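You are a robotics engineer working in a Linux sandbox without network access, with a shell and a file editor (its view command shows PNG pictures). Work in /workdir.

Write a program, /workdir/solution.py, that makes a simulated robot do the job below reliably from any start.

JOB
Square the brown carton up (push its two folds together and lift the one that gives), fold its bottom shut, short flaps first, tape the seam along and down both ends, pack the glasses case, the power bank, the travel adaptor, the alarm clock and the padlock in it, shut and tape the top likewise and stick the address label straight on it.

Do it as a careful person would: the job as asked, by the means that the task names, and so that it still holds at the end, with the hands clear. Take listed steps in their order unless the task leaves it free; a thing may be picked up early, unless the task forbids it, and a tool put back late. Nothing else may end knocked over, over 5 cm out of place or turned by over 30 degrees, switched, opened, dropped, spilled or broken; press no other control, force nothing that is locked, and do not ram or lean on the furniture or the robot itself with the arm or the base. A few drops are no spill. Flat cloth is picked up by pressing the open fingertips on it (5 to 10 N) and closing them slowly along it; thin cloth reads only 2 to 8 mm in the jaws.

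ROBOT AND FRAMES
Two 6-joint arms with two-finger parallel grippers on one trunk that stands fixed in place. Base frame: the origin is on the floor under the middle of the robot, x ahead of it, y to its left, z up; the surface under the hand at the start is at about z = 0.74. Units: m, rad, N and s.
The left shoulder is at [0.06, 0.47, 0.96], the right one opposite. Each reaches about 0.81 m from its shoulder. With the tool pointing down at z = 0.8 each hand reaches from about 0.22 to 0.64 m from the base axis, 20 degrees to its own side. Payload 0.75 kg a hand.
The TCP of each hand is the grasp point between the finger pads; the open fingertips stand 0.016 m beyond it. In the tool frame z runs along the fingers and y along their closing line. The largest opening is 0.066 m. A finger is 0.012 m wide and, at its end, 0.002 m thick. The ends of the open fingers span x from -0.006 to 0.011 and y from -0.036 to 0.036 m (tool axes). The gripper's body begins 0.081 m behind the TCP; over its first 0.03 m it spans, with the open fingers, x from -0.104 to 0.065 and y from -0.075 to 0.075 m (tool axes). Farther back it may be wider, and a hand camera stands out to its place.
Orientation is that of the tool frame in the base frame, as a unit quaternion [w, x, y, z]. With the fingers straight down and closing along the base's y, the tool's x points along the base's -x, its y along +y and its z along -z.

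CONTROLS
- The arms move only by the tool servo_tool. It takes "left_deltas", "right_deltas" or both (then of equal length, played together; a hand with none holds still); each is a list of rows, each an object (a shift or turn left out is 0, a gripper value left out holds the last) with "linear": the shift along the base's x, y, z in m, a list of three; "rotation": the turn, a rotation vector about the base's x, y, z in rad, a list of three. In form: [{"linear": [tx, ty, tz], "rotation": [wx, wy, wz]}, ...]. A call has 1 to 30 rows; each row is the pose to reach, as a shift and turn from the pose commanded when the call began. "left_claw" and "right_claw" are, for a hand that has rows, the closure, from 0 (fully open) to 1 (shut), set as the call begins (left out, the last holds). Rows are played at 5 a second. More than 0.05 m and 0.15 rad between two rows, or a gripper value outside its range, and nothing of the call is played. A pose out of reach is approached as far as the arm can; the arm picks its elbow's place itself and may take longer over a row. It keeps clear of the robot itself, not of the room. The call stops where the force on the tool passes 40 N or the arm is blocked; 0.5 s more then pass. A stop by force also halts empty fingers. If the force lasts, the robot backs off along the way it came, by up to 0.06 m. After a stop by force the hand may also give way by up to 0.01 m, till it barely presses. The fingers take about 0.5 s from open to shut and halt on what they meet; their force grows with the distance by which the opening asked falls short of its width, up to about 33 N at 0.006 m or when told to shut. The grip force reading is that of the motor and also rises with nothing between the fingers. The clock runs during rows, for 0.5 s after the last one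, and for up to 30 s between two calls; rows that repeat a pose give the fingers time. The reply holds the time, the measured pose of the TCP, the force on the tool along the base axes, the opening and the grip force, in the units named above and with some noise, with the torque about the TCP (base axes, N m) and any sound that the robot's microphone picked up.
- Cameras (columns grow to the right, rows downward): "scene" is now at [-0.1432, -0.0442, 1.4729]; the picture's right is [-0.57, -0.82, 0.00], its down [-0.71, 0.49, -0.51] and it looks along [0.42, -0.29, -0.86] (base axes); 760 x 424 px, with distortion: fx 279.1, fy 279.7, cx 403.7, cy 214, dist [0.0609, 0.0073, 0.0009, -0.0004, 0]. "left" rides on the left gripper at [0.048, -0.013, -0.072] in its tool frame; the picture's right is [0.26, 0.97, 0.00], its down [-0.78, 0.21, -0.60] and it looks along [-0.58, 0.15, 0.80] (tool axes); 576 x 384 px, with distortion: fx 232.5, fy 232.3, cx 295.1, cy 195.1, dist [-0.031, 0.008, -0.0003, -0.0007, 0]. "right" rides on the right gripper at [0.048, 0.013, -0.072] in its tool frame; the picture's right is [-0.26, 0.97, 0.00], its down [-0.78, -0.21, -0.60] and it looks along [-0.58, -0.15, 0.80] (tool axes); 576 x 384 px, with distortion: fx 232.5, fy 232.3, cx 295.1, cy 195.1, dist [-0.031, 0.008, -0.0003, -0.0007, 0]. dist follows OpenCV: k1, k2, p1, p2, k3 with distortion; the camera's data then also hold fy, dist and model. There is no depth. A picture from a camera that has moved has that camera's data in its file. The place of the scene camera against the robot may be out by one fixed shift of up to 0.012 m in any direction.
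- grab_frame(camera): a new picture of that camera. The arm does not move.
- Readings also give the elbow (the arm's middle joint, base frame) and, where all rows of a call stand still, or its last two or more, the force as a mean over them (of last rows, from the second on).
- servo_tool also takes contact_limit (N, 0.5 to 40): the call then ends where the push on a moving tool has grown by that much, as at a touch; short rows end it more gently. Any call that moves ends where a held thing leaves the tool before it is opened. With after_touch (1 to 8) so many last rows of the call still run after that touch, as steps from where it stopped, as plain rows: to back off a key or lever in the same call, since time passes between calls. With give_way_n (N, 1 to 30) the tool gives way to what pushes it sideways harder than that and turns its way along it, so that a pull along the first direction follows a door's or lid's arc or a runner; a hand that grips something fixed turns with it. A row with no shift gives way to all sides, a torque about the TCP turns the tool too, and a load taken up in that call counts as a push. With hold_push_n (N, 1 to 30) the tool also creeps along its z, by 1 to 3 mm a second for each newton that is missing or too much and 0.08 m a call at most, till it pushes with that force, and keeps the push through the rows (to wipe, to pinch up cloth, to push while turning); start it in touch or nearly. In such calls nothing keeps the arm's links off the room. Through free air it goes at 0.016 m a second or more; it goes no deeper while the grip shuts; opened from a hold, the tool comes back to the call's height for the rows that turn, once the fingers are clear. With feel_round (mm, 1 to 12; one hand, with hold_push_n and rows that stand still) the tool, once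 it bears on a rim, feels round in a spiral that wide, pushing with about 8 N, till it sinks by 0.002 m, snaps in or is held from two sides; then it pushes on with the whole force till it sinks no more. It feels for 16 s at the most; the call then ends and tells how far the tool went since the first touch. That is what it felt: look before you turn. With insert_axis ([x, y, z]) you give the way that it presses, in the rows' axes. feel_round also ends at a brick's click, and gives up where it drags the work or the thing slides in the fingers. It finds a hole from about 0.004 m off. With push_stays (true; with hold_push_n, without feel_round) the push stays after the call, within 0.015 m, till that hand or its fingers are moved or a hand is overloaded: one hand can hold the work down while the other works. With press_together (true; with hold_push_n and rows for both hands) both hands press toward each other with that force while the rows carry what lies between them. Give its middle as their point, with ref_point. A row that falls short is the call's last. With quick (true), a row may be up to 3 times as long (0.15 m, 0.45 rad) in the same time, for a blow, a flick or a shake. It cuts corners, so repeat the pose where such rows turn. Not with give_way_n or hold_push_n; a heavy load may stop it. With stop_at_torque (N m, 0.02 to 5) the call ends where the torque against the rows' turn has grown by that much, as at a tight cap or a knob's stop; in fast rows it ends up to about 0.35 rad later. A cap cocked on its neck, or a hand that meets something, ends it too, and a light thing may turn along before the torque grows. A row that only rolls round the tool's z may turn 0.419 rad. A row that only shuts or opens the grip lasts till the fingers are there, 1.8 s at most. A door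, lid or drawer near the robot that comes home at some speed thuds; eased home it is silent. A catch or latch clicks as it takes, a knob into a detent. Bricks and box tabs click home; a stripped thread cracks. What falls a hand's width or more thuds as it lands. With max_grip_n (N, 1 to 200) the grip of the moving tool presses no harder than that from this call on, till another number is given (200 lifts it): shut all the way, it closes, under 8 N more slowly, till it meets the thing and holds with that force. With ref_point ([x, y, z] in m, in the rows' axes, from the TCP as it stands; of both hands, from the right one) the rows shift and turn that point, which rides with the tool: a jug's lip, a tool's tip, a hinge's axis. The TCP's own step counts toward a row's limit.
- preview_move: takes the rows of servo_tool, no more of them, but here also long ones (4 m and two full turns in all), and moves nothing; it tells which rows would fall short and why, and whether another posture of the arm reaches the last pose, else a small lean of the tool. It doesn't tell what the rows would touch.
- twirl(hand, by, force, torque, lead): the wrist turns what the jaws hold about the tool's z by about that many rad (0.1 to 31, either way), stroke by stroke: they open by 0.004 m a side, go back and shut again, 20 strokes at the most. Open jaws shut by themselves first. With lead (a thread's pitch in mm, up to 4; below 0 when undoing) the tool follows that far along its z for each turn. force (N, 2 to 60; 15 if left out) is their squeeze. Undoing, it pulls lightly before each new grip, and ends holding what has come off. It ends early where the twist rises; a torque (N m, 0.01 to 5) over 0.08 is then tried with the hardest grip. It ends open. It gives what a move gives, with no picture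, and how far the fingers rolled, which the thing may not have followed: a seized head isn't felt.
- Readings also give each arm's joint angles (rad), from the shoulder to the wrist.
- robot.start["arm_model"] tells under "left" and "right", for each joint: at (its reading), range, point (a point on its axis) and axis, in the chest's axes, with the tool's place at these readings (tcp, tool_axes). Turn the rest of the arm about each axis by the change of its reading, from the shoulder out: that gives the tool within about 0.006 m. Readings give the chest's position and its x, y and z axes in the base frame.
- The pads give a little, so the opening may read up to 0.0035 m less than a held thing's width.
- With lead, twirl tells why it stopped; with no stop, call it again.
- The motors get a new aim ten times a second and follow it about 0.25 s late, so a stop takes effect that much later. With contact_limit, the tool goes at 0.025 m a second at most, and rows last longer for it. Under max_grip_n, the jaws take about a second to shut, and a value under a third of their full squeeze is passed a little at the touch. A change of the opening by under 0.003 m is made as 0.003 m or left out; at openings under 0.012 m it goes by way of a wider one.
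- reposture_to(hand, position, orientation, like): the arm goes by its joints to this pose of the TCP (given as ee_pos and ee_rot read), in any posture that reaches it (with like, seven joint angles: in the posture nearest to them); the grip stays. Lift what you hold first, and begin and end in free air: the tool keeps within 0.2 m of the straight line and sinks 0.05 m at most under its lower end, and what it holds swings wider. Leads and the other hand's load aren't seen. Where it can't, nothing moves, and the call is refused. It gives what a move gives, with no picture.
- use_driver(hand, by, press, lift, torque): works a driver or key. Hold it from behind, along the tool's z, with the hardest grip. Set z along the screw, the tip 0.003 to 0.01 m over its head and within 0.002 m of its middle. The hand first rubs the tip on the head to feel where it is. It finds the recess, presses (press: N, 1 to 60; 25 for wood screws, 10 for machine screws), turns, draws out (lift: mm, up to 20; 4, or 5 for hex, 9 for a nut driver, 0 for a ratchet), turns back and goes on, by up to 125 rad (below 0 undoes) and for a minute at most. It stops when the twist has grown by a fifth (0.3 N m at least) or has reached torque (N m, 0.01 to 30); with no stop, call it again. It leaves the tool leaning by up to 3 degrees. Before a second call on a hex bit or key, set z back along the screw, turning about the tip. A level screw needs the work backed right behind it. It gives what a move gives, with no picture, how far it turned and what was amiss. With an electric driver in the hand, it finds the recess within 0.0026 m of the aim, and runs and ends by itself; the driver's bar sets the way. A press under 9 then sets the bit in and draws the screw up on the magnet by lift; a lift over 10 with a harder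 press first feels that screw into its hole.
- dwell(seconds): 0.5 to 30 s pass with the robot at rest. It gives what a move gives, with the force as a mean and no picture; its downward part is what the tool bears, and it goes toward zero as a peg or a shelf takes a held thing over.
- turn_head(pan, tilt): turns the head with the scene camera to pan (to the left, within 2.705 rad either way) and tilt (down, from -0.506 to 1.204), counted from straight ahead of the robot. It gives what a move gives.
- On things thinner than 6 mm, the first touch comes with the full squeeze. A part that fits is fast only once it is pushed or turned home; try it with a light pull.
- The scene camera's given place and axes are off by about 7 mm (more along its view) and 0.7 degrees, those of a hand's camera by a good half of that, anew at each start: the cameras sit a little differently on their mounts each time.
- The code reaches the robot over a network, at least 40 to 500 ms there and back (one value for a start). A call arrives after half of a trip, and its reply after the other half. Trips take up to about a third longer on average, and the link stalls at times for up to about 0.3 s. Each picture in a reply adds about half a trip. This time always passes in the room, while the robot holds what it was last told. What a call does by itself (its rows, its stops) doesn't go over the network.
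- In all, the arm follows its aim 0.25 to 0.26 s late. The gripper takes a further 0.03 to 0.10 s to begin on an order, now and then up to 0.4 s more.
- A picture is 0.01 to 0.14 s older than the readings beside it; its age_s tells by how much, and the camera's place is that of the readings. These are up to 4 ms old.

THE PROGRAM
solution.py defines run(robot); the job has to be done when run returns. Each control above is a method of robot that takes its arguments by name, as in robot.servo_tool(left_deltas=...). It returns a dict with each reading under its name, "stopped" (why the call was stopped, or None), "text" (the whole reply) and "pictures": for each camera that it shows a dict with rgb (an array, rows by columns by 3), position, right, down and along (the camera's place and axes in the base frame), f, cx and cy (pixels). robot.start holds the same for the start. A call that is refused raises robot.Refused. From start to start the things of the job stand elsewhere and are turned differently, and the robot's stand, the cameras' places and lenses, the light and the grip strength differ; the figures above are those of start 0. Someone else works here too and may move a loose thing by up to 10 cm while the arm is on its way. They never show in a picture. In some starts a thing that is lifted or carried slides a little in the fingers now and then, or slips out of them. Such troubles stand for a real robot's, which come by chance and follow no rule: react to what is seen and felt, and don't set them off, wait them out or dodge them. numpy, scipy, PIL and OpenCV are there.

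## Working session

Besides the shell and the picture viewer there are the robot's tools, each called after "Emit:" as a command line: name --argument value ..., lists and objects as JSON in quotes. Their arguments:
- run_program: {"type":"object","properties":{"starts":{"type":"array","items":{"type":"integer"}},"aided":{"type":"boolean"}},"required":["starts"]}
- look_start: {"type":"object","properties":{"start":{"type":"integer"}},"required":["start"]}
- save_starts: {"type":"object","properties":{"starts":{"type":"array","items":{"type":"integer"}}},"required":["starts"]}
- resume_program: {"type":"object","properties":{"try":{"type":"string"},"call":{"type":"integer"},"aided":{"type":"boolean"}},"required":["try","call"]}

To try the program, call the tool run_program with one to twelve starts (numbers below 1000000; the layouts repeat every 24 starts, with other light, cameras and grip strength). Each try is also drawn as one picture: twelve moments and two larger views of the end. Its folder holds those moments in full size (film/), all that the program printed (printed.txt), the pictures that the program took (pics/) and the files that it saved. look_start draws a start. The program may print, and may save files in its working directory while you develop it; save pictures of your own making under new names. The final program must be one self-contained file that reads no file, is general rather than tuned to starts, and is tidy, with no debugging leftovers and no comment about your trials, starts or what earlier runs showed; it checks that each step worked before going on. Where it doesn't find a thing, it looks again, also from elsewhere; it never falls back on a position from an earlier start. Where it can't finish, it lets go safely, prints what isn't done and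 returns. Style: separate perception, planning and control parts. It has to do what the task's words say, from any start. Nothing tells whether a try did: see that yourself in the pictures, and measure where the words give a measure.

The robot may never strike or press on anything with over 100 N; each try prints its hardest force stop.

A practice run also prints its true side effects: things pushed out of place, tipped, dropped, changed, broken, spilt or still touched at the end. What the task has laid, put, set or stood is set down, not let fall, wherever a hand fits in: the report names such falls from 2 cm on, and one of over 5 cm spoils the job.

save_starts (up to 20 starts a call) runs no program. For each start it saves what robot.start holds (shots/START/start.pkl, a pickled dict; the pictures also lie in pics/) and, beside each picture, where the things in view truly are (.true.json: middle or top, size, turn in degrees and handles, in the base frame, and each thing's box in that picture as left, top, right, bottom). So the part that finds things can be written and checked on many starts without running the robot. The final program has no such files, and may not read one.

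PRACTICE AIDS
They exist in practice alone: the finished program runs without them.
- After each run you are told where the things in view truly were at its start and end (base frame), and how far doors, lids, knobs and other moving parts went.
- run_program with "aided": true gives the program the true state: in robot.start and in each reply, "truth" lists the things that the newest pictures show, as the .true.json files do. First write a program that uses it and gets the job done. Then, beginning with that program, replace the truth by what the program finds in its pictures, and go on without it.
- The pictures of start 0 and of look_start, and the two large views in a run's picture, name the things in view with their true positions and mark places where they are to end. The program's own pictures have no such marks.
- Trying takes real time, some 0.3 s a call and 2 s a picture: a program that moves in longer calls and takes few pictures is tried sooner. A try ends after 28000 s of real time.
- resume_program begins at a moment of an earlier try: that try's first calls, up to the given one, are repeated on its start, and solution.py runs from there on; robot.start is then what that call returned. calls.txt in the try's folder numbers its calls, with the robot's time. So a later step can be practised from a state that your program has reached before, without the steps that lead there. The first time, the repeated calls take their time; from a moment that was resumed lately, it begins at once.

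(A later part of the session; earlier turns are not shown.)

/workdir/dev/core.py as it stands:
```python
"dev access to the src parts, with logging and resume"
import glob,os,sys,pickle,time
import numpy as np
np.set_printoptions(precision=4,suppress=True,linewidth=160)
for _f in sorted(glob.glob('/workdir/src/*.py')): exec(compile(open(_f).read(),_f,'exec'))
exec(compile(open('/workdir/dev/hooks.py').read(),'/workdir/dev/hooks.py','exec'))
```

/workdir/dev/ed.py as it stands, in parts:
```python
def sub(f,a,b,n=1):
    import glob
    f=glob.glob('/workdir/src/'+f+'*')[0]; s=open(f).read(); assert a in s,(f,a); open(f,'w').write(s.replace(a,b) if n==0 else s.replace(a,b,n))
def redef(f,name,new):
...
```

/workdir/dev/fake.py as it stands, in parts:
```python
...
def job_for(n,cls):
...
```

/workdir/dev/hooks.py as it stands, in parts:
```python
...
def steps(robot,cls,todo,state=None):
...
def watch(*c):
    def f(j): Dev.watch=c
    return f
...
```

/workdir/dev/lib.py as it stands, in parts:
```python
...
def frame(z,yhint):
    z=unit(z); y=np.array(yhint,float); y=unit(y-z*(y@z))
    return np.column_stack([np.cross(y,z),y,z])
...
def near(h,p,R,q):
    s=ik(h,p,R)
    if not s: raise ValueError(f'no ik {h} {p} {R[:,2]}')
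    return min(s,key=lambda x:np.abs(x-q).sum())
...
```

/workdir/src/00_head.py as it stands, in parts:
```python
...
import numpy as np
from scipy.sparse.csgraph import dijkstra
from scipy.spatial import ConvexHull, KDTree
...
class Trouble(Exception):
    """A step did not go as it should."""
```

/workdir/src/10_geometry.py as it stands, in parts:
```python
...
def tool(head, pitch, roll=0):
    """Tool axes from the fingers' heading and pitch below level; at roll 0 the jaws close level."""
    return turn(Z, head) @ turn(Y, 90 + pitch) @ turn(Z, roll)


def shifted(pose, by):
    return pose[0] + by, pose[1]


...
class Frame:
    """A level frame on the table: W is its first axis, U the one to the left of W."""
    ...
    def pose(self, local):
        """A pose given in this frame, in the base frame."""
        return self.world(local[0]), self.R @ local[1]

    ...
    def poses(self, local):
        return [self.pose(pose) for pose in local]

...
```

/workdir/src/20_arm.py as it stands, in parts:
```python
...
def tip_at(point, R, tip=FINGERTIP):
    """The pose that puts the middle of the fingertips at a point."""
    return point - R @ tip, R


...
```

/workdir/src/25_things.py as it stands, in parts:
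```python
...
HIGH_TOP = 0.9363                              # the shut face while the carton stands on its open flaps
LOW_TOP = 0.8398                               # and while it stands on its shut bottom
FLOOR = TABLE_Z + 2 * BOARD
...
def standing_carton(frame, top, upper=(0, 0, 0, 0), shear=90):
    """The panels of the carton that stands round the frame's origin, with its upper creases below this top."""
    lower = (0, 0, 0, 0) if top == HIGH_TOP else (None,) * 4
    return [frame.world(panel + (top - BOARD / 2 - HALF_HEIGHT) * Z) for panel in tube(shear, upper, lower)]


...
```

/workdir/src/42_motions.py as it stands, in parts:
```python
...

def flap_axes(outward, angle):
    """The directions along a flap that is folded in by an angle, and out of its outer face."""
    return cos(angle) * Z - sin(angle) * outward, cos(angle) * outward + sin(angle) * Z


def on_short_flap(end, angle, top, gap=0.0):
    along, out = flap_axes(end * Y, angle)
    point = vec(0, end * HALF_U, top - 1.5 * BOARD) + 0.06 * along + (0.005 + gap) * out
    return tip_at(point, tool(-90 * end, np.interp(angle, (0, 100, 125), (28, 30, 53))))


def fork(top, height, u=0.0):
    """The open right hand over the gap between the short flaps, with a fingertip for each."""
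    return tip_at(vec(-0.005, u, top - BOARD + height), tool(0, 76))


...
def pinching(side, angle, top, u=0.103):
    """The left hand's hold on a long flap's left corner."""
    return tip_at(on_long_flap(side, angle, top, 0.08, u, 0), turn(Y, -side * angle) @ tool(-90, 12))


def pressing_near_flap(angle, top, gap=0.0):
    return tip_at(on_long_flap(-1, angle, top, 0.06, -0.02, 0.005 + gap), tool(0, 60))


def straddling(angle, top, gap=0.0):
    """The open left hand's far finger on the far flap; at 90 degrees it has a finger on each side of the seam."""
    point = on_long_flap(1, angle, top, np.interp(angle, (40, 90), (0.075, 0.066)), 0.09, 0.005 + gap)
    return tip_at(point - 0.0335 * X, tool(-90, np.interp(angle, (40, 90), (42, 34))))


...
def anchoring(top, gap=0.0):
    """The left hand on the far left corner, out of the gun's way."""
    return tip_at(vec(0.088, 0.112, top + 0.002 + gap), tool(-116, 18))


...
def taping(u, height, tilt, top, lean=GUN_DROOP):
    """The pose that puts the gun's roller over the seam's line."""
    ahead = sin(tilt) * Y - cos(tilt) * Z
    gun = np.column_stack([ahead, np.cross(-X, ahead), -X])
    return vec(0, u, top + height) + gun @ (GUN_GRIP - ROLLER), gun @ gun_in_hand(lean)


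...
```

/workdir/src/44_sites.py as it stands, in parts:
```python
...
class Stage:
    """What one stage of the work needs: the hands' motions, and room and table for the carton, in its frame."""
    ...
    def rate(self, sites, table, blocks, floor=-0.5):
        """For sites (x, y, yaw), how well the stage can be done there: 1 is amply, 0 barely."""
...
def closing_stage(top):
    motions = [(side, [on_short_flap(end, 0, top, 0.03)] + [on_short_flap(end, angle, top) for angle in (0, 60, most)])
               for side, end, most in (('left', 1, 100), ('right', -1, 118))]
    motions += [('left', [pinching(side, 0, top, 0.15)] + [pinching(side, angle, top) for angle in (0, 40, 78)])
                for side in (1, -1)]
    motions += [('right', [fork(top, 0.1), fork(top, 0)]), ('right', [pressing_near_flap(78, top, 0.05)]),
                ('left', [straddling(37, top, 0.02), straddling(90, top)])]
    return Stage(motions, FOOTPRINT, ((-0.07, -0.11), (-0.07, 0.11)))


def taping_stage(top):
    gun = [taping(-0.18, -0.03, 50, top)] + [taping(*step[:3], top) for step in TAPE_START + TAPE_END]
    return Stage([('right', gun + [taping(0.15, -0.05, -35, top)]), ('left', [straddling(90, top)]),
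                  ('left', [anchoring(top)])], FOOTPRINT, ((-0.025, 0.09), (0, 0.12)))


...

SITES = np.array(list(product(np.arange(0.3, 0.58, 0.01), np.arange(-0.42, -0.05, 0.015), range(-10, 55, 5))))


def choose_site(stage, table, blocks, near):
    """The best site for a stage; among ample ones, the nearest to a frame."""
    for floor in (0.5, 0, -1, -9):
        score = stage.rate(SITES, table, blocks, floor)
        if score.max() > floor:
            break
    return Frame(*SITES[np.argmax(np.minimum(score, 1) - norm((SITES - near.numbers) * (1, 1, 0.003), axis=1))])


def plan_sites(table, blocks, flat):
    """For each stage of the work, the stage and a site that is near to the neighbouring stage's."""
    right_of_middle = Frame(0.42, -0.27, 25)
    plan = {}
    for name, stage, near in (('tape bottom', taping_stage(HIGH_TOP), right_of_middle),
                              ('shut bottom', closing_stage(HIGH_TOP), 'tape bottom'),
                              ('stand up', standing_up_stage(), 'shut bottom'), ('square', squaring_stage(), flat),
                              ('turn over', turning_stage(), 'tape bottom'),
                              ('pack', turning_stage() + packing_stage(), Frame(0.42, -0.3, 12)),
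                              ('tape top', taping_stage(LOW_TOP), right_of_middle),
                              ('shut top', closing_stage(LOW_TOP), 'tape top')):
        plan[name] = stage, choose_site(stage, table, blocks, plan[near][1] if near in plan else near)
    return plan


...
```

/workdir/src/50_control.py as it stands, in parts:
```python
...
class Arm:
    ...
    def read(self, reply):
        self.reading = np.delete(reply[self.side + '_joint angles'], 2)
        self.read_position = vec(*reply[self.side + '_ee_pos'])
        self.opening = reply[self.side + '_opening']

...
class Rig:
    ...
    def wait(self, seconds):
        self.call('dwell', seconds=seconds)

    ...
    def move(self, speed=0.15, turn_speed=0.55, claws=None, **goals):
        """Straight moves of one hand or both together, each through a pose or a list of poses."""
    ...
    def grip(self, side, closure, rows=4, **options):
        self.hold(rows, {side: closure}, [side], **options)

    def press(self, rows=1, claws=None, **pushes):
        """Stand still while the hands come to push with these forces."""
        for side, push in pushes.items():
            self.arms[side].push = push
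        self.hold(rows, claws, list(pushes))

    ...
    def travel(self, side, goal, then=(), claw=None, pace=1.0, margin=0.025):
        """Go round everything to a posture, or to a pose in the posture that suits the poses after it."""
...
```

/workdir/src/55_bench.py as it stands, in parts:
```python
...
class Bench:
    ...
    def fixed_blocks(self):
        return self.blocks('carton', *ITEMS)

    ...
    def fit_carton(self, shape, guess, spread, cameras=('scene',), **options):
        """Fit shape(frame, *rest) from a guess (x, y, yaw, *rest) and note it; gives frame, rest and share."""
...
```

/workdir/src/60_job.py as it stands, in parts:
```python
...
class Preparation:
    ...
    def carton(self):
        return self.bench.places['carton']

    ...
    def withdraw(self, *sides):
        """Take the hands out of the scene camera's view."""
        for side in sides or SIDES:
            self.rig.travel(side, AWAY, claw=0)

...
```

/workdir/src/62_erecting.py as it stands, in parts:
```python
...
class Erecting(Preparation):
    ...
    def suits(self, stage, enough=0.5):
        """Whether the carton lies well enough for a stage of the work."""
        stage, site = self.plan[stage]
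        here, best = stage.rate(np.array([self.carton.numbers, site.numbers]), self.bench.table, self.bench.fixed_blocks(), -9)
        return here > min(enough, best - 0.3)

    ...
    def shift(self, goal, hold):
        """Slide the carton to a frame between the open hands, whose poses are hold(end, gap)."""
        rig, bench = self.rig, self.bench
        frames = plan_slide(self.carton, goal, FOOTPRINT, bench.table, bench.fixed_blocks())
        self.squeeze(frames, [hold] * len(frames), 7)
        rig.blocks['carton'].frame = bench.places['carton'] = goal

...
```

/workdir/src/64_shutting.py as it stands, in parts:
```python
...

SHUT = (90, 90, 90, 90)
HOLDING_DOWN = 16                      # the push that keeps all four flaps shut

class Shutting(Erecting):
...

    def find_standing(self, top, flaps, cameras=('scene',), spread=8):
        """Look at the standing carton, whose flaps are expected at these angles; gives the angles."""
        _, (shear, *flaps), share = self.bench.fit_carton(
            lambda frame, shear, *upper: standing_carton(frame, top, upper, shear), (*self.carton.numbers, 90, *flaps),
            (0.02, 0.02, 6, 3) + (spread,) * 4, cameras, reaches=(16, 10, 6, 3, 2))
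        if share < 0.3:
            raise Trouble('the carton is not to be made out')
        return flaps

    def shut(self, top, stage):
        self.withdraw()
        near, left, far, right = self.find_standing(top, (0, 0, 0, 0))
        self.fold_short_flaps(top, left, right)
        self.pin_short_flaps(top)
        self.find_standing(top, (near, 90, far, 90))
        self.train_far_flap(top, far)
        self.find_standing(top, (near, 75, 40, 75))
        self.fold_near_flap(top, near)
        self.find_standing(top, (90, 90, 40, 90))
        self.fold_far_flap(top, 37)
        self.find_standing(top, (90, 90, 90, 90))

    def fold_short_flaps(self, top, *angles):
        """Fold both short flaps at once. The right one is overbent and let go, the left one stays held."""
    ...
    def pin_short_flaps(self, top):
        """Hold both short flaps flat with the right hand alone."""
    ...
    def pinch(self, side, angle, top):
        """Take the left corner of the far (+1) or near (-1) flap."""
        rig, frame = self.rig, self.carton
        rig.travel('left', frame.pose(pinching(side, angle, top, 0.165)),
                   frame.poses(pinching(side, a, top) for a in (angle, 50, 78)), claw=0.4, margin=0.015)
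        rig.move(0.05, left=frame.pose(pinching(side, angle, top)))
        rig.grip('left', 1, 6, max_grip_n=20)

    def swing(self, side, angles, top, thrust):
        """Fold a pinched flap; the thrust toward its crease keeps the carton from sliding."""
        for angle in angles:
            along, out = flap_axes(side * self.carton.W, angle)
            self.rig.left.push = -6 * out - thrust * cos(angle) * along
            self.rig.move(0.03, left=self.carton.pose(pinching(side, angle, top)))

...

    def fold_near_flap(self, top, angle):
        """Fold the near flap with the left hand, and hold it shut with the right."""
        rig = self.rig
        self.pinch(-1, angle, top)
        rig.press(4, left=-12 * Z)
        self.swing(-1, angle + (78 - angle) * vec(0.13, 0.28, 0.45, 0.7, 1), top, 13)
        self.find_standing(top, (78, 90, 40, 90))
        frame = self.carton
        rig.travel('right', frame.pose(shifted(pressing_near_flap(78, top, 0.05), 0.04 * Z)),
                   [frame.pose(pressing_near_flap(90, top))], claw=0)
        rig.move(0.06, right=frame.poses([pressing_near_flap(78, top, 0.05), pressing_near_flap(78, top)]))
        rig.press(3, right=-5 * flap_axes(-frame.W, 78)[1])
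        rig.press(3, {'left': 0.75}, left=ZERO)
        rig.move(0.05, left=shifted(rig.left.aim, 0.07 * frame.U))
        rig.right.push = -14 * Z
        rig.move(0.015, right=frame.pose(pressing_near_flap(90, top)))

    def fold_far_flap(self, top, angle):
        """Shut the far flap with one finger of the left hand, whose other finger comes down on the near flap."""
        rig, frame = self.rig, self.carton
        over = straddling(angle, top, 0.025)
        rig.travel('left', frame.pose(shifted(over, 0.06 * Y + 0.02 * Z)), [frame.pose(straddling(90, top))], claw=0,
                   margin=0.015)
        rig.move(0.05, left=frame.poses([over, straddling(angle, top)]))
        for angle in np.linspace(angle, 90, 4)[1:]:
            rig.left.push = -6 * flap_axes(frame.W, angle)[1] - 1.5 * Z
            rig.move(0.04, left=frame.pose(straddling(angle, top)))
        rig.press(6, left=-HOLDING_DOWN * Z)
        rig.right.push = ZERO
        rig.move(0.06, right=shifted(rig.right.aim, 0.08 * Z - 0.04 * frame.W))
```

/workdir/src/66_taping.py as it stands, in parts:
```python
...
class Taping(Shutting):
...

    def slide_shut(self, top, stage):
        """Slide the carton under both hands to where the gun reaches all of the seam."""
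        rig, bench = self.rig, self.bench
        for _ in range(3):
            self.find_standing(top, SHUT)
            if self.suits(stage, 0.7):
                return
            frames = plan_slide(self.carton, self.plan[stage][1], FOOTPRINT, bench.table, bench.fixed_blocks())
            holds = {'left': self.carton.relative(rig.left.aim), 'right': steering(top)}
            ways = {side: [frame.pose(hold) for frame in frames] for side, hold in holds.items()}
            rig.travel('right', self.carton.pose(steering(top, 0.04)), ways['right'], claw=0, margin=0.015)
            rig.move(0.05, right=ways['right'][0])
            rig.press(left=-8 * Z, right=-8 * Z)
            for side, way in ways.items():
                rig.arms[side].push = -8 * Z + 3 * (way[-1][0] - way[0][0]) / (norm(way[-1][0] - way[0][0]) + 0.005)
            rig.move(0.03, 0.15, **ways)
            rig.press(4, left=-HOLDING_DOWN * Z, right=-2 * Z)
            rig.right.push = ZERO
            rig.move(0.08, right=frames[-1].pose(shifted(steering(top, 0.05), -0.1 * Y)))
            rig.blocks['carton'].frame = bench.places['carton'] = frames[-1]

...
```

```bash
cd /workdir; cat src/30_* src/32_* src/34_*
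```

```text
# ======================================================================== perception: pictures

class View:
    """A picture, and the true place of the camera that took it."""

    def __init__(self, picture, arm=None):
        self.rgb = picture['rgb'].astype(np.float32)
        self.focal, self.centre = vec(picture['f'], picture['fy']), vec(picture['cx'], picture['cy'])
        self.dist = vec(*picture['dist'])
        self.told = vec(*picture['position']), np.array([picture['right'], picture['down'], picture['along']]).T
        self.position, self.axes = self.told
        self.side, self.reading = (arm.side, arm.reading) if arm else (None, None)
        self.table_colour = None       # how this camera renders the table top

    def correct(self, mount, offsets=None):
        """Place the camera, given its turn and shift on its mount and the arm's joint offsets."""
        position, axes = self.told
        if self.side is None:
            self.position, self.axes = position + mount[3:], spin(mount[:3]) @ axes
        else:
            (p0, R0), (p, R) = forward(self.side, self.reading), forward(self.side, self.reading + offsets)
            self.position = p + R @ (R0.T @ (position - p0) + mount[3:])
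            self.axes, self.hand = R @ spin(mount[:3]) @ R0.T @ axes, (p, R)
        return self

    def project(self, points):
        local = (points - self.position) @ self.axes
        x, y = np.moveaxis(np.clip(local[..., :2] / np.maximum(local[..., 2:], 1e-3), -2, 2), -1, 0)
        k1, k2, p1, p2, k3 = self.dist
        r = x * x + y * y
        gain = 1 + r * (k1 + r * (k2 + r * k3))
        return self.centre + self.focal * np.stack([x * gain + 2 * p1 * x * y + p2 * (r + 2 * x * x),
                                                    y * gain + 2 * p2 * x * y + p1 * (r + 2 * y * y)], -1)

    def rays(self, pixels):
        flat = cv2.undistortPoints(((pixels - self.centre) / self.focal).reshape(-1, 1, 2), np.eye(3), self.dist)
        return flat.reshape(-1, 2) @ self.axes[:, :2].T + self.axes[:, 2]

    def on_level(self, pixels, z):
        """Where the rays through these pixels meet the level z."""
        rays = self.rays(pixels)
        return self.position + rays * ((z - self.position[2]) / np.minimum(rays[:, 2:], -1e-6))

    def inside(self, pixels, border=2):
        return ((pixels > border) & (pixels < vec(*self.rgb.shape[1::-1]) - 1 - border)).all(-1)

    def colours(self, pixels):
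        """Colours relative to the table's, as red over green, blue over green and brightness (logarithms)."""
        r, g, b = np.moveaxis(np.log((sample(self.rgb, pixels) + 4) / (self.table_colour + 4)), -1, 0)
        return r - g, b - g, g

    def shows(self, colour, points):
        """Which of these points are in the picture and have this colour there."""
        pixels = self.project(points)
        return self.inside(pixels) & colour(*self.colours(pixels))


def sample(image, pixels):
    """An image's values at any array of pixels."""
    flat = pixels.reshape(-1, 2).astype(np.float32)
    table = np.resize(flat, (len(flat) // 1024 + 1, 1024, 2))
    values = cv2.remap(image, table, None, cv2.INTER_LINEAR).reshape(-1, *image.shape[2:])[:len(flat)]
    return values.reshape(pixels.shape[:-1] + image.shape[2:])


def level_grid(x, y, z, step):
    return np.stack(np.meshgrid(np.arange(*x, step), np.arange(*y, step), z, indexing='ij'), -1)[:, :, 0]


def table_colour(views):
    """The colour of the table top, which is the bluest large area ahead of the robot."""
    colours = []
    for view in views:
        pixels = view.project(level_grid((0.3, 0.8), (-0.8, 0.3), TABLE_Z, 0.01))
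        colours.append(sample(view.rgb, pixels[view.inside(pixels)]))
    colours = np.concatenate(colours)
    colours = colours[colours.min(1) > 75]
    blueness = np.log(colours[:, 2] / colours[:, 0])
    return np.median(colours[np.abs(blueness - np.percentile(blueness, 85)) < 0.05], 0)


def is_table(r, b, light):
    return (np.abs(r) < 0.09) & (b > -0.1) & (b < 0.15) & (light > -0.55)


def is_board(r, b, light):
    return (r > 0.22) & (b < -0.28) & (b > -1.1) & (r < 0.16 - 0.7 * b) & (light > -1.5)


def is_dark(r, b, light):
    grey = (np.abs(r - 0.17) < 0.1) & (np.abs(b + 0.1) < 0.1)
    return grey & (light < -0.35) | (np.abs(r - 0.14) < 0.2) & (np.abs(b + 0.1) < 0.2) & (light < -0.8) | (light < -1.5)


def is_white(r, b, light):
    return (np.abs(r - 0.16) < 0.09) & (np.abs(b + 0.13) < 0.11) & (light > -0.12)


def is_purple(r, b, light):
    return (r > 0.3) & (b > 0.22)


def is_navy(r, b, light):
    return (r < -0.2) & (b > 0.13)


def is_green(r, b, light):
    return (r < -0.13) & (b < -0.25)


def is_pale_green(r, b, light):
    return (r < 0.12) & (b < -0.1) & (light > -0.1)


def is_brass(r, b, light):
    return (r > 0.15) & (r < 0.1 - 0.42 * b) & (b < -0.75)


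def is_red_or_orange(r, b, light):
    return (r > 0.5) & (r > 0.25 - 0.35 * b) & (b < 0.1)


def either(*colours):
    return lambda *values: np.any([colour(*values) for colour in colours], 0)


# ======================================================================== perception: fitting shapes

def entry_depth(solid, origin, rays):
    """How far along each ray a convex solid begins; inf where the ray misses it."""
    planes = ConvexHull(solid).equations
    slope = rays @ planes[:, :3].T
    depth = -(planes[:, :3] @ origin + planes[:, 3]) / np.where(slope == 0, 1e-12, slope)
    near, far = np.where(slope < 0, depth, 0).max(1), np.where(slope >= 0, depth, np.inf).min(1)
    return np.where(near < far, near, np.inf)


class Outline:
    """Points on the visible contours of convex solids, each matched with an edge in a picture.

    The edge has the solids' colour on its inner side. One with the colour `cover` on its outer side is taken for
    something in front. Contours within the silhouette count only with `inner`.
    """

    def __init__(self, view, solids, colour, reach, cover=is_dark, inner=False):
        self.view = view
        corners = np.concatenate(solids)
        self.ends, self.share, owner = self.spread(view, solids)
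        points = self.points(corners)
        pixels = view.project(points)
        along = view.project(points + 1e-4 * (corners[self.ends[:, 1]] - corners[self.ends[:, 0]])) - pixels
        self.normals = along[:, ::-1] * (1, -1) / (norm(along, axis=1, keepdims=True) + 1e-12)
        keep = view.inside(pixels, 4) & ((points - view.position) @ view.axes[:, 2] > 0.03)
        within = np.zeros(len(points), bool)
        if len(solids) > 1 and len(points):
            rays, beside = points - view.position, view.rays(pixels + 2.5 * self.normals)
            for i, solid in enumerate(solids):
                keep &= (owner == i) | (entry_depth(solid, view.position, rays) > 1 - 0.002 / norm(rays, axis=1))
                within |= (owner != i) & np.isfinite(entry_depth(solid, view.position, beside))
        keep &= inner | ~within
        self.expected = keep.sum()
        offsets = self.search(pixels[keep], self.normals[keep], within[keep], colour, cover, reach)
        keep[keep] = np.isfinite(offsets)
        self.ends, self.share, self.normals = self.ends[keep], self.share[keep], self.normals[keep]
        self.found = pixels[keep] + offsets[np.isfinite(offsets), None] * self.normals

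    @staticmethod
    def spread(view, solids):
        """For points spread round each solid's contour: the corners they lie between, where, and the solid."""
        ends, share, owner, first = [], [], [], 0
        for number, solid in enumerate(solids):
            directions = np.r_[[ZERO], solid - view.position]
            hull = ConvexHull(directions)
            touching = (hull.simplices == 0).any(1)
            pairs = np.sort(hull.simplices[touching])[:, 1:] - 1
            directions = directions[1:] / norm(directions[1:], axis=1, keepdims=True)
            backward = (np.cross(*directions[pairs.T]) * hull.equations[touching, :3]).sum(1) > 0
            pairs[backward] = pairs[backward, ::-1]
            lengths = np.r_[0, np.cumsum(norm(directions[pairs[:, 0]] - directions[pairs[:, 1]], axis=1))]
            marks = np.linspace(0, lengths[-1], int(np.clip(lengths[-1] * view.focal[0] / 4, 0, 150)), endpoint=False)
            place = np.interp(marks + lengths[-1] / 400, lengths, np.arange(len(lengths)))
            ends.append(first + pairs[place.astype(int)])
            share.append(place % 1)
            owner.append(np.full(len(place), number))
            first += len(solid)
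        return np.concatenate(ends), np.concatenate(share), np.concatenate(owner)

    def search(self, pixels, normals, within, colour, cover, reach):
        """The offset along each normal of the likeliest edge; nan where there is none."""
        steps = np.arange(-reach - 3, reach + 3.1, 0.5)
        lines = pixels[:, None] + steps[:, None] * normals[:, None]
        tangents = normals[:, None, ::-1] * (1, -1)
        rgb = sum(sample(self.view.rgb, lines + k * tangents) for k in (-1, 0, 1)) / (3 * self.view.table_colour)
        change = rgb[:, 8:-4] - rgb[:, 4:-8]
        level = change.mean(-1, keepdims=True)
        strength = np.hypot(norm(change - level, axis=-1), level[..., 0] * np.where(within, 1, 0.3)[:, None])
        values = self.view.colours(lines)
        own, covered = colour(*values), cover(*values) | ~self.view.inside(lines, 0)
        fits = own[:, 1:-11] & ~covered[:, 12:] & ~covered[:, 11:-1] & (within[:, None] | ~own[:, 11:-1])
        before, here, after = strength[:, :-2], strength[:, 1:-1], strength[:, 2:]
        peaks = fits[:, 1:-1] & (here > before) & (here >= after) & (here > 0.03)
        score = peaks * np.minimum(here, 0.25) / (1 + (steps[7:-7] / reach) ** 2 * 2)
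        best = np.arange(len(score)), score.argmax(1)
        bend = np.minimum(before[best] - 2 * here[best] + after[best], -1e-9)
        return np.where(score[best] > 0, steps[7:-7][best[1]] + 0.25 * (before[best] - after[best]) / bend, np.nan)

    def points(self, corners):
        a, b = corners[self.ends[:, 0]], corners[self.ends[:, 1]]
        return a + self.share[:, None] * (b - a)

    def errors(self, corners):
        """How many pixels the solids with these corners lie from the matched edges."""
        return ((self.view.project(self.points(corners)) - self.found) * self.normals).sum(1)


def improve(errors, values, prior, spread, tolerance, rounds=4):
    """Robust Gauss-Newton steps on errors(values), with values drawn toward a prior of this spread."""
    for _ in range(rounds):
        now = errors(values)
        slopes = np.array([errors(values + 0.01 * step) - now for step in np.diag(spread)]).T / 0.01
        weights = 1 / (1 + (now / tolerance) ** 2) ** 2 / (1.5 * tolerance) ** 2
        matrix = slopes.T @ (weights[:, None] * slopes) + np.eye(len(values))
        values = values - spread * np.linalg.solve(matrix, slopes.T @ (weights * now) + (values - prior) / spread)
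    return values


def fit(views, shape, guess, spread, colour, reaches=(8, 5, 3, 2), **options):
    """Fit the solids shape(values) to the views; gives the values and the share of the contour that agrees."""
    values, spread = vec(*guess), vec(*spread)
    for reach in reaches:
        outlines = [Outline(view, shape(values), colour, reach, **options) for view in views]

        def errors(trial):
            corners = np.concatenate(shape(trial))
            return np.concatenate([outline.errors(corners) for outline in outlines])

        values = improve(errors, values, vec(*guess), spread, reach / 2, 3)
    return values, (np.abs(errors(values)) < 1.2).sum() / max(sum(outline.expected for outline in outlines), 1)


# ======================================================================== perception: calibration

SCENE_SPREAD = np.r_[rad([0.6] * 3), [0.009] * 3]
OFFSET_SPREAD = rad([2.5] * 6)
MOUNT_SPREAD = np.r_[rad([0.35] * 3), [0.003] * 3]


def table_top(x0, x1, y0, y1, yaw):
    return Frame(0, 0, yaw).world(np.array([(x, y, TABLE_Z) for x in (x0, x1) for y in (y0, y1)]))


def finger_faces(side):
    """The open fingers' ends as the hand's camera sees them, in the tool frame."""
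    far = np.array([(-0.0115, 0.035, -0.02), (-0.0015, 0.0336, 0.016), (0.0086, 0.0336, 0.016), (0.0151, 0.052, -0.02)])
    near = np.array([(-0.0104, 0.035, -0.02), (-0.0014, 0.0328, 0.016), (0.0092, 0.0328, 0.016), (0.0153, 0.052, -0.02)])
    toward = 1 if side == 'right' else -1
    return far * (1, -toward, 1), near * (1, toward, 1)


class Calibration:
    """Fits the joint offsets and the camera mounts to pictures of things on the table, its edges and the fingers."""

    def __init__(self, scene, hands, table, things):
        """hands holds each side's views; things holds (frame, solids, colour, cover) by name."""
        self.scene, self.hands, self.things = scene, hands, things
        unknowns = {'scene': (np.zeros(6), SCENE_SPREAD), 'table': (table, (0.03, 0.03, 0.03, 0.03, 0.1))}
        for side in hands:
            unknowns[side, 'offsets'], unknowns[side, 'mount'] = (np.zeros(6), OFFSET_SPREAD), (np.zeros(6), MOUNT_SPREAD)
        unknowns.update({name: (thing[0].numbers, (0.03, 0.03, 5)) for name, thing in things.items()})
        self.values = {name: guess for name, (guess, _) in unknowns.items()}
        self.prior, self.spread = (np.concatenate(column) for column in zip(*unknowns.values()))

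    def sights(self, vector):
        """Put everything where this vector of unknowns has it; gives (view, solids, colour, cover) for all in sight."""
        self.values = dict(zip(self.values, np.split(vector, np.cumsum([len(v) for v in self.values.values()]))))
        targets = [(table_top(*self.values['table'])[None], is_table, is_dark)]
        targets += [(Frame(*self.values[name]).world(self.things[name][1]), *self.things[name][2:]) for name in self.things]
        views, fingers = [self.scene.correct(self.values['scene'])], []
        for side, own in self.hands.items():
            views += [view.correct(self.values[side, 'mount'], self.values[side, 'offsets']) for view in own]
            fingers += [(view, (view.hand[0] + face @ view.hand[1].T)[None], is_dark, is_dark)
                        for view in own[:3] for face in finger_faces(side)]
        return [(view, *target) for view in views for target in targets] + fingers

    def solve(self):
        """Find the values; gives the share of the matched edges that agree, for the hand that does worse."""
        vector = self.prior
        for reach in (28, 20, 14, 9, 6, 4, 3, 2):
            outlines = [Outline(view, solids, colour, reach, cover)
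                        for view, solids, colour, cover in self.sights(vector)]

            def errors(trial):
                return [outline.errors(sight[1].reshape(-1, 3)) if len(outline.found) else []
                        for outline, sight in zip(outlines, self.sights(trial))]

            vector = improve(lambda trial: np.concatenate(errors(trial)), vector, self.prior, self.spread, reach / 2, 2)
        misses = list(zip(outlines, errors(vector)))
        return min(np.mean(np.abs(np.concatenate([e for outline, e in misses if outline.view.side == side])) < 1.2)
                   for side in self.hands)


# ======================================================================== perception: finding things

# for each item: its colour, one that it shows at least in part, and one that it never shows
ITEM_LOOKS = {'glasses case': (is_purple, is_purple, is_green), 'power bank': (is_navy, is_navy, is_green),
              'travel adaptor': (is_white, is_white, is_green),
              'alarm clock': (either(is_green, is_white, is_pale_green), is_green, is_purple),
              'padlock': (either(is_brass, is_board), is_brass, is_red_or_orange)}


def patches(view, colour, z, area, step=0.003, closing=0.0, opening=0.006):
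    """The patches of a colour on the level z, without gaps and strips up to a width; largest first, as points."""
    grid = level_grid(area[:2], area[2:], z, step)
    mask = view.shows(colour, grid).astype(np.uint8)
    for kind, width in ((cv2.MORPH_CLOSE, closing), (cv2.MORPH_OPEN, opening)):
        mask = cv2.morphologyEx(mask, kind, cv2.getStructuringElement(cv2.MORPH_ELLIPSE, (int(width / step) | 1,) * 2),
                                borderType=cv2.BORDER_CONSTANT, borderValue=0)
    _, labels, stats, _ = cv2.connectedComponentsWithStats(mask, connectivity=4)
    return [grid[labels == 1 + i] for i in np.argsort(-stats[1:, cv2.CC_STAT_AREA])[:30]]


def rectangle(points):
    """The least rectangle round some points: a frame with W along its longer side, its length and its width."""
    centre, (a, b), angle = cv2.minAreaRect(points[:, :2].astype(np.float32))
    return Frame(*centre, angle + 90 * (b > a)), max(a, b), min(a, b)


def find_table(view):
    """The table's edges: least and most x, least and most y, and its turn."""
    parts = patches(view, is_table, TABLE_Z, (0.1, 1.4, -1.4, 0.8), 0.005)
    points = np.concatenate([part for part in parts if len(part) > 0.15 * len(parts[0])])
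    low, high = np.percentile(points, (0.3, 99.7), axis=0)
    return vec(low[0], high[0], low[1], high[1], 0)


def find_flat_carton(view, table):
    """The frame of the flat carton, or None."""
    area = table[0] + 0.012, 0.8, table[2] + 0.02, table[3] - 0.02
    for points in patches(view, is_board, TABLE_Z + 0.01, area, 0.004, 0.02, 0.16)[:2]:
        middle = rectangle(points)[0]
        guess = Frame(middle.x, middle.y, wrap(middle.yaw - 90, 180)).moved(u=INNER_W / 2)
        frame, share = place([view], lying_carton(BASE, 2), guess, is_board, (0.03, 0.03, 8), reaches=(12, 8, 4, 2))
        if share > 0.4:
            return frame
    return None


def place(views, solids, guess, colour, spread=(0.02, 0.02, 20), **options):
    """Fit solids that stand in a frame; gives the frame and the share of their contour that agrees."""
    values, share = fit(views, lambda v: [Frame(*v).world(solid) for solid in solids], (guess.x, guess.y, guess.yaw),
                        spread, colour, **options)
    return Frame(*values), share


def pixels_for(view, length, point):
    return length * view.focal[0] / norm(point - view.position)


def find_item(view, name, area, step=0.003):
    """The frame of an item within this area of the table, or None."""
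    item, (colour, telltale, rival) = ITEMS[name], ITEM_LOOKS[name]
    grid = level_grid(area[:2], area[2:], TABLE_Z + 0.6 * item.height, step)
    own, telling, rivalling = (view.shows(c, grid).astype(np.float32) for c in (colour, telltale, rival))
    extent = step * (int(item.length / 2 / step) + 8.5)
    window = level_grid((step / 2 - extent, extent), (step / 2 - extent, extent), 0, step)
    best = 0.3, None
    for yaw in range(0, 180 if item.length > 1.5 * item.width else 90, 10):
        beyond = (np.abs(Frame(0, 0, yaw).local(window)[..., :2]) - (item.length / 2, item.width / 2)).max(-1)
        inner, ring = beyond < 0, (beyond > 0.003) & (beyond < 0.012)
        score = (cv2.filter2D(own, -1, inner / inner.sum() - ring / ring.sum())
                 + np.minimum(3 * cv2.filter2D(telling - 3 * rivalling, -1, inner / inner.sum()) - 0.5, 0))
        if score.max() > best[0]:
            best = score.max(), Frame(*grid.reshape(-1, 3)[score.argmax(), :2], yaw)
    if best[1] is None:
        return None
    guess = toward_shackle(view, best[1]) if name == 'padlock' else best[1]
    reach = max(pixels_for(view, 0.007, guess.at(0, 0, TABLE_Z)), 3)
    return place([view], [item_solid(name)], guess, colour, (0.005, 0.005, 8), reaches=(reach, 0.7 * reach, 3, 2))[0]


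def toward_shackle(view, body):
    """The padlock's frame, turned so that W points to the steel beside its body."""
    shackle = level_grid((0.027, 0.043), (-0.012, 0.013), TABLE_Z + 0.01, 0.003).reshape(-1, 3)
    frames = [body.moved(yaw=yaw) for yaw in range(0, 360, 5)]
    r, b, light = view.colours(view.project(np.array([frame.world(shackle) for frame in frames])))
    steel = np.where((r > 0.3) | (r < 0) | (np.abs(b + 0.15) > 0.25) | (light < -1.1), 0, r - b).mean(1)
    return frames[np.argmax(sum(np.roll(steel, shift) for shift in range(-2, 3)))]


def find_gun(view, area):
    """The frame of the tape gun that lies on its side, or None."""
    found = [(None, 0.4)]
    for points in patches(view, is_red_or_orange, GUN_Z + 0.01, area, closing=0.03)[:2]:
        centre = points.mean(0)
        axis = np.linalg.svd(points - centre, full_matrices=False)[2][0]
        for way in (axis, -axis):
            guess = Frame(*centre[:2], heading(way) - 10).moved(w=-0.005)
            reach = max(pixels_for(view, 0.015, centre), 8)
            found.append(place([view], [solid + GUN_Z * Z for solid in gun_solids()], guess, is_red_or_orange,
                               reaches=(reach, reach / 2, 3, 2)))
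    return max(found, key=lambda result: result[1])[0]


def find_label(view, z, area):
    """The frame of the label on the level z, with W along it and away from the robot; or None."""
    found, paper = [(None, 0.4)], either(is_white, is_green)
    for points in patches(view, paper, z, area, closing=0.012)[:4]:
        guess, length, width = rectangle(points)
        if 0.7 < length / LABEL_LENGTH < 1.3 and 0.7 < width / LABEL_WIDTH < 1.3:
            found.append(place([view], [label_solid(z)], Frame(guess.x, guess.y, wrap(guess.yaw, 180)), paper,
                               cover=is_purple))
    return max(found, key=lambda result: result[1])[0]


def find_card(view, table, label):
    """A block round the card that stands at the back of the table, or None."""
    feeder = label.world(brick((-0.08, 0.09), (-0.07, 0.07), (TABLE_Z, LABEL_Z + 0.01)))
    for points in patches(view, is_white, TABLE_Z, (0.6, 1.0, table[2] + 0.1, table[3] - 0.1), closing=0.02)[:1]:
        points = points[np.isinf(entry_depth(feeder, view.position, points - view.position))]
        if len(points) > 1000:
            corners = points[ConvexHull(points[:, :2]).vertices]
            edges = np.roll(corners, -1, 0) - corners
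            foot = np.argmax(-edges[:, 1] - np.abs(edges[:, 0]))
            frame = Frame(*corners[foot, :2], heading(edges[foot]) + 90)
            w, u, _ = frame.local(points).T
            return Block(frame, (-0.005, 0.15), (u[w < 0.04].min() - 0.01, u[w < 0.04].max() + 0.01), (0, 1.02))
    return None
```

```bash
cd /workdir; cat dev/ed.py; cat tmp/t5.py; cat dev/sum; sed -n 1,60p dev/view.py; cat dev/fake.py | head -60
```

```text
def sub(f,a,b,n=1):
    import glob
    f=glob.glob('/workdir/src/'+f+'*')[0]; s=open(f).read(); assert a in s,(f,a); open(f,'w').write(s.replace(a,b) if n==0 else s.replace(a,b,n))
def redef(f,name,new):
    "replace a top-level def/class or a method"
    import glob,re
    f=glob.glob('/workdir/src/'+f+'*')[0]; L=open(f).read().split('\n')
    i=[k for k,l in enumerate(L) if re.match(r'\s*(def|class) '+name+r'\b',l)][0]; ind=len(L[i])-len(L[i].lstrip()); j=i+1
    while j<len(L) and (not L[j].strip() or len(L[j])-len(L[j].lstrip())>ind): j+=1
    while not L[j-1].strip(): j-=1
    if not new:
        while j<len(L) and not L[j].strip(): j+=1
    open(f,'w').write('\n'.join(L[:i]+(new.strip('\n').split('\n') if new else [])+L[j:]))
import sys; sys.path.insert(0,'/workdir/dev')
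from core import *
def each(st,sites):
    for side,p,ax in st.motions:
        print(side[0],end=' ')
        for s in sites: f=Frame(*s); r,q=best_postures(side,f.world(p),f.R@ax); i=np.minimum(np.minimum(q-JOINT_LOW,JOINT_HIGH-q).min(0),[9,9,q[:,2].min()-ELBOW_BENT,9,9,9]).argmin(); print(f'{r:5.2f}(j{i+1})',end=' ')
        print()
S=[(0.42,-0.25,30),(0.42,-0.27,25),(0.41,-0.225,33),(0.44,-0.25,30),(0.4,-0.25,30),(0.42,-0.27,33)]
if __name__=='__main__':
  for top in (HIGH_TOP,LOW_TOP): print('close'); each(closing_stage(top),S); print('tape'); each(taping_stage(top),S)
  print('stand'); each(standing_up_stage(),S); print('turn'); each(turning_stage(),S)
#!/bin/bash
# dev/sum RUN [regex]
for d in /workdir/runs/$1*; do echo "== $(basename $d)"; grep -vE '^\[|^    [a-z~^]|^ *[~^]' $d/log.txt | grep -E "${2:-.}" | cut -c1-${3:-200}; done
import sys,glob,os,cv2
sys.path.insert(0,'/workdir/tmp'); from mont import *
# view.py run [cols] [scale] [filter...]
def last(): return sorted(glob.glob('/workdir/runs/*'),key=os.path.getmtime)[-1]
run=sys.argv[1]; run=last() if run=='last' else glob.glob(f'/workdir/runs/{run}*')[0]
cols=int(sys.argv[2]); sc=float(sys.argv[3]); flt=sys.argv[4:]
crop=None
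if flt and flt[0].startswith('c:'): crop=list(map(int,flt[0][2:].split(','))); flt=flt[1:]
ims=[]
for f in sorted(glob.glob(run+'/my/*.png')):
    b=os.path.basename(f)
    if flt and not any(x in b for x in flt): continue
    i=cv2.imread(f)
    if 'scene' in b:
        if crop: i=i[crop[1]:crop[3],crop[0]:crop[2]]; i=cv2.resize(i,None,fx=576/i.shape[1],fy=576/i.shape[1],interpolation=cv2.INTER_CUBIC)
    else: i=cv2.rotate(i,cv2.ROTATE_180)
    i=i.copy(); cv2.putText(i,b[:-4],(4,16),0,0.55,(0,0,255),2); ims.append(i)
cv2.imwrite('/workdir/tmp/v.png',montage(ims,cols,sc)); print(run,len(ims))
"kinematic rehearsal: perfect robot, perception replaced by the bench's own record"
from core import *
import core,traceback
class FR:
    class Refused(Exception): pass
    start=pickle.load(open('/workdir/shots/14/start.pkl','rb'))
class F: t=0; calls=0; log=[]
def call(s,name,**kw):
    F.t+=0.8; F.calls+=1
    for k,h in s.arms.items():
        h.reading=h.posture-h.offsets; h.read_position=forward(k,h.reading)[0]
        if k+'_claw' in kw: h.opening=max(0.066*(1-kw[k+'_claw']),F.width*(kw[k+'_claw']==1 and 'max_grip_n' in kw))
        if k+'_deltas' in kw:
            p=ZERO;Q=np.eye(3); F.t+=0.2*len(kw[k+'_deltas'])/(1+('left_deltas' in kw and 'right_deltas' in kw))
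            for d in kw[k+'_deltas']:
                p2=vec(*d['linear']);Q2=spin(vec(*d['rotation']))
                if norm(p2-p)>0.05 or norm(rotvec_of(Q2@Q.T))>0.15: print('STEP',where(),end=' ')
                p,Q=p2,Q2
    return {'stopped':None,'text':'','pictures':FR.start['pictures']}
def where(): return [f'{f.name}:{f.lineno}' for f in traceback.extract_stack() if '/src/6' in f.filename or '/src/7' in f.filename][-1:]
Rig.call=call; core.save=lambda r:None; F.width=0.04
_play=Rig.play
def play(s,paths,*a,**k):
    for side,p in paths.items():
        sl=slack(np.r_[[s.arms[side].posture],p])
        if sl<-0.02: print(f'SLACK {sl:.2f} {side}',where(),end=' ')
    return _play(s,paths,*a,**k)
Rig.play=play
def find(s,name,view,near=None):
    if name in ITEMS: F.width=ITEMS[name].width
    return s.places[name]
Bench.find=find; Bench.look=lambda s,c='scene':None
def job_for(n,cls):
    L=pickle.load(open('/workdir/tmp/layouts.pk','rb'))[n]; j=cls(FR()); b=j.bench; b.table=L['table']; F.t=F.calls=0
    for k,a in j.rig.arms.items(): a.posture=AWAY.copy(); a.reading=AWAY.copy(); a.settle()
    for k,f in {**L['items'],'gun':L['gun'],'label':L['label']}.items(): b.note(k,f)
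    b.note('carton',L['flat'],lying_carton(L['flat'],2)); j.rig.blocks['card']=L['card']; j.origins={k:b.places[k] for k in('gun','label')}
    f=f'/workdir/tmp/plan{n}.pk'
    if os.path.exists(f) and os.path.getmtime(f)>max(os.path.getmtime(x) for x in glob.glob('/workdir/src/4[24]*')): j.plan=pickle.load(open(f,'rb'))
    else: j.plan=plan_sites(b.table,b.fixed_blocks(),j.carton); pickle.dump(j.plan,open(f,'wb'))
    return j
_pm=plan_move
def pm(name,*a):
    c=_pm(name,*a); print(f'{name.split()[-1][:4]}:{c.side[0]}{c.hold[1]}/{c.hold[2]}>({c.spot.x:.2f},{c.spot.y:.2f})',end=' '); return c
core.plan_move=pm
```

```bash
cd /workdir; cat > tmp/e1.py <<'EOF'
import sys; sys.path.insert(0,'/workdir/dev')
from ed import *
sub('00','from scipy.sparse','from scipy.ndimage import minimum_filter\nfrom scipy.sparse')
redef('42','steering','')
sub('42','''def flap_axes(''','''def beside_standing(top, end, gap=0.0):
    """An open hand on a short wall of the standing carton."""
    return tip_at(vec(0, end * (HALF_U + BOARD / 2 + gap), top - 0.045), tool(-90 * end, 20 if end > 0 else 40))


def flap_axes(''')
sub('42','tool(-90 * end, np.interp(angle, (0, 100, 125), (28, 30, 53))))','tool(-90 * end, np.interp(angle, (100, 125), (29 if end > 0 else 42, 53))))')
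sub('42','0.09, 0.005 + gap)\n    return tip_at(point - 0.0335 * X, tool(-90, np.interp(angle, (40, 90), (42, 34))))','0.095, 0.005 + gap)\n    return tip_at(point - 0.0335 * X, tool(-90, 32))')
sub('44','''    motions += [('right', [fork(top, 0.1), fork(top, 0)]), ('right', [pressing_near_flap(78, top, 0.05)]),
                ('left', [straddling(37, top, 0.02), straddling(90, top)])]
    return Stage(motions, FOOTPRINT''','''    return Stage(motions + [('right', [fork(top, 0.1), fork(top, 0)])], FOOTPRINT''')
sub('44','''    return Stage([('right', gun + [taping(0.15, -0.05, -35, top)]), ('left', [straddling(90, top)]),
                  ('left', [anchoring(top)])], FOOTPRINT, ((-0.025, 0.09), (0, 0.12)))''','''    return Stage([('right', gun + [taping(0.15, -0.05, -35, top)]), ('left', [anchoring(top)]),
                  ('right', [pressing_near_flap(40, top, 0.04), pressing_near_flap(90, top)]),
                  ('left', [straddling(37, top, 0.02), straddling(90, top)])], FOOTPRINT, ((-0.04, -0.02), (-0.025, 0.09)))''')
sub('44','''SITES = np.array(list(product(np.arange(0.3, 0.58, 0.01), np.arange(-0.42, -0.05, 0.015), range(-10, 55, 5))))''','''SITES = np.stack(np.meshgrid(np.arange(0.3, 0.58, 0.01), np.arange(-0.42, -0.05, 0.015), np.arange(-10, 55, 4)), -1)''')
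redef('44','choose_site','''
def choose_site(stage, table, blocks, near):
    """The best site for a stage, also if the carton is a little off it; among ample ones, the nearest to a frame."""
    sites = SITES.reshape(-1, 3)
    for floor in (0.3, -0.5, -9):
        score = np.maximum(stage.rate(sites, table, blocks, floor), floor).reshape(SITES.shape[:-1])
        if score.max() > floor + 0.5:
            break
    merit = np.minimum(score, 1) + np.minimum(minimum_filter(score, 3), 0.7)
    return Frame(*sites[np.argmax(merit.ravel() - 2 * norm((sites - near.numbers) * (1, 1, 0.003), axis=1))])
''')
EOF
python3 tmp/e1.py; cat > tmp/t6.py <<'EOF'
import sys; sys.path.insert(0,'/workdir/dev')
from fake import *
import time
for n in map(int,sys.argv[1:]):
    t=time.time(); j=job_for(n,Taping); b=j.bench
    print(n,f'x0={b.table[0]:.2f}',' '.join(f"{k.replace(' ','')[:6]}({s.x:.2f},{s.y:.2f},{s.yaw:.0f}){st.rate(s.numbers[None],b.table,b.fixed_blocks(),-9)[0]:.1f}" for k,(st,s) in j.plan.items()),f'{time.time()-t:.0f}s')
EOF
python3 tmp/t6.py 14 0 1 11 3 6
```

```text
14 x0=0.30 tapebo(0.40,-0.25,30)1.7 shutbo(0.44,-0.22,22)1.7 standu(0.44,-0.22,14)1.6 square(0.49,-0.12,6)1.5 turnov(0.42,-0.24,14)1.6 pack(0.41,-0.25,6)1.6 tapeto(0.41,-0.27,30)1.6 shutto(0.43,-0.24,18)1.5 12s
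0 x0=0.20 tapebo(0.38,-0.27,30)2.1 shutbo(0.38,-0.25,30)2.1 standu(0.38,-0.24,22)1.4 square(0.40,-0.24,14)1.3 turnov(0.41,-0.27,14)1.7 pack(0.42,-0.28,14)1.4 tapeto(0.39,-0.28,30)1.6 shutto(0.37,-0.27,14)1.5 17s
1 x0=0.20 tapebo(0.38,-0.27,30)2.1 shutbo(0.38,-0.25,30)2.1 standu(0.38,-0.24,22)1.4 square(0.35,-0.27,2)0.8 turnov(0.37,-0.27,10)1.9 pack(0.38,-0.30,10)1.4 tapeto(0.39,-0.28,30)1.6 shutto(0.37,-0.27,14)1.5 14s
11 x0=0.35 tapebo(0.44,-0.25,26)1.1 shutbo(0.48,-0.15,14)1.8 standu(0.48,-0.15,10)1.5 square(0.48,-0.10,2)1.5 turnov(0.47,-0.21,14)1.6 pack(0.46,-0.21,6)1.6 tapeto(0.44,-0.27,30)1.1 shutto(0.48,-0.19,18)1.5 7s
3 x0=0.30 tapebo(0.40,-0.25,30)1.7 shutbo(0.43,-0.22,18)1.5 standu(0.42,-0.22,14)1.6 square(0.39,-0.24,2)0.9 turnov(0.42,-0.25,14)1.6 pack(0.42,-0.28,14)1.4 tapeto(0.41,-0.27,30)1.6 shutto(0.43,-0.24,18)1.5 8s
6 x0=0.25 tapebo(0.38,-0.27,30)2.1 shutbo(0.39,-0.25,26)1.4 standu(0.39,-0.25,18)1.5 square(0.42,-0.18,2)1.4 turnov(0.41,-0.27,14)1.7 pack(0.42,-0.28,14)1.4 tapeto(0.39,-0.28,30)1.6 shutto(0.39,-0.25,14)1.5 18s
```

```bash
cd /workdir; cat > tmp/e1.py <<'EOF'
import sys; sys.path.insert(0,'/workdir/dev')
from ed import *
sub('64','SHUT = (90, 90, 90, 90)\n','''# the flaps' angles (near, left, far, right): open, with the long flaps sprung halfway back, and shut
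OPEN, FOLDED, SHUT = (0, 0, 0, 0), (40, 82, 40, 82), (90, 90, 90, 90)
''')
redef('64','find_standing','''
    def find_standing(self, top, *expected, cameras=('scene',)):
        """Look at the standing carton, whose flaps are expected at one of these sets of angles; gives the angles."""
        _, (shear, *flaps), share = self.bench.fit_carton(
            lambda frame, shear, *upper: standing_carton(frame, top, upper, shear),
            [(*self.carton.numbers, 90, *flaps) for flaps in expected], (0.02, 0.02, 6, 3, 8, 8, 8, 8), cameras,
            reaches=(16, 10, 6, 3, 2))
        if share < 0.3:
            raise Trouble('the carton is not to be made out')
        return flaps

    def bring(self, stage, top, *expected):
        """Slide the standing carton to where a stage of the work can be done; gives the flaps' angles."""
        for _ in range(4):
            self.withdraw()
            flaps = self.find_standing(top, *expected)
            if self.suits(stage):
                return flaps
            self.shift(self.plan[stage][1], partial(beside_standing, top))
        raise Trouble('the carton does not slide into place')
''')
redef('64','shut','''
    def fold_flaps(self, top, stage):
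        """Fold the flaps in until they keep their order, with the short ones under the long ones."""
        for _ in range(5):
            near, left, far, right = self.bring(stage, top, OPEN, (0, 55, 0, 55), (0, 78, 40, 78), FOLDED)
            if far < 22:
                self.fold_short_flaps(top, left, right)
                self.pin_short_flaps(top)
                self.find_standing(top, (near, 90, far, 90))
                self.fold_far_flap(top, far)
            elif near < 22:
                self.fold_near_flap(top, near)
            else:
                return
        raise Trouble('the flaps do not stay folded')
''')
redef('64','train_far_flap','''
    def let_flap_go(self, side, top):
        """Let a pinched flap spring back between the open jaws, once its crease has given."""
        rig = self.rig
        rig.wait(4)
        rig.left.push = rig.left.push / 2
        rig.grip('left', 0.75, 3)
        rig.left.push = ZERO
        rig.move(0.05, left=self.carton.poses([pinching(side, 60, top), pinching(side, 45, top), pinching(side, 45, top, 0.165)]))

    def fold_far_flap(self, top, angle):
        """Fold the far flap over the short ones, which the right hand holds down until it covers them."""
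        rig = self.rig
        self.pinch(1, angle, top)
        self.swing(1, np.linspace(angle, 48, 5)[1:], top, 9)
        rig.right.push = ZERO
        rig.move(0.08, right=self.carton.poses([fork(top, 0.05), shifted(fork(top, 0.14), -0.03 * X),
                                                shifted(fork(top, 0.14, -0.12), -0.03 * X)]))
        self.swing(1, (64, 78), top, 8)
        self.let_flap_go(1, top)
''')
redef('64','fold_near_flap','''
    def fold_near_flap(self, top, angle):
        self.pinch(-1, angle, top)
        self.rig.press(4, left=-12 * Z)
        self.swing(-1, angle + (78 - angle) * vec(0.13, 0.28, 0.45, 0.7, 1), top, 13)
        self.let_flap_go(-1, top)
''')
s=open('/workdir/src/64_shutting.py').read()
i=s.rindex('    def fold_far_flap')
s=s[:i]+'''    def hold_shut(self, top, stage):
        """Press the near flap down with the right hand, then both long flaps with the left, which stays on them."""
        rig = self.rig
        near, _, far, _ = self.bring(stage, top, FOLDED)
        frame = self.carton
        rig.travel('right', frame.pose(pressing_near_flap(near, top, 0.04)), [frame.pose(pressing_near_flap(90, top))], claw=0)
        rig.move(0.05, right=frame.pose(pressing_near_flap(near, top)))
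        for angle in np.linspace(near, 90, 4)[1:]:
            rig.right.push = -3 * flap_axes(-frame.W, angle)[1] - 5 * Z
            rig.move(0.04, right=frame.pose(pressing_near_flap(angle, top)))
        rig.press(2, right=-14 * Z)
        far = self.find_standing(top, (90, 90, far, 90))[2]
        frame, over = self.carton, straddling(far, top, 0.025)
        rig.travel('left', frame.pose(shifted(over, 0.06 * Y + 0.02 * Z)), [frame.pose(straddling(90, top))], claw=0,
                   margin=0.015)
        rig.move(0.05, left=frame.poses([over, straddling(far, top)]))
        for angle in np.linspace(far, 90, 4)[1:]:
            rig.left.push = -6 * flap_axes(frame.W, angle)[1] - 1.5 * Z
            rig.move(0.04, left=frame.pose(straddling(angle, top)))
        rig.press(6, left=-HOLDING_DOWN * Z)
        rig.right.push = ZERO
        rig.move(0.06, right=shifted(rig.right.aim, 0.08 * Z - 0.04 * frame.W))
        self.withdraw('right')
        self.find_standing(top, SHUT)


'''
open('/workdir/src/64_shutting.py','w').write(s)
redef('66','slide_shut','')
EOF
python3 tmp/e1.py; cat > solution.py <<'EOF'
import sys; sys.path.insert(0,'/workdir/dev')
from core import *
def replan(j): j.plan=plan_sites(j.bench.table,j.bench.fixed_blocks(),j.plan['square'][1]); print({k:v[1] for k,v in j.plan.items()})
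def fold(j): j.fold_flaps(HIGH_TOP,'shut bottom')
def hold(j): j.hold_shut(HIGH_TOP,'tape bottom')
def run(robot): steps(robot,Taping,[replan,fold,watch('scene'),hold],(94,175))
EOF
```

```text
(no output)
```

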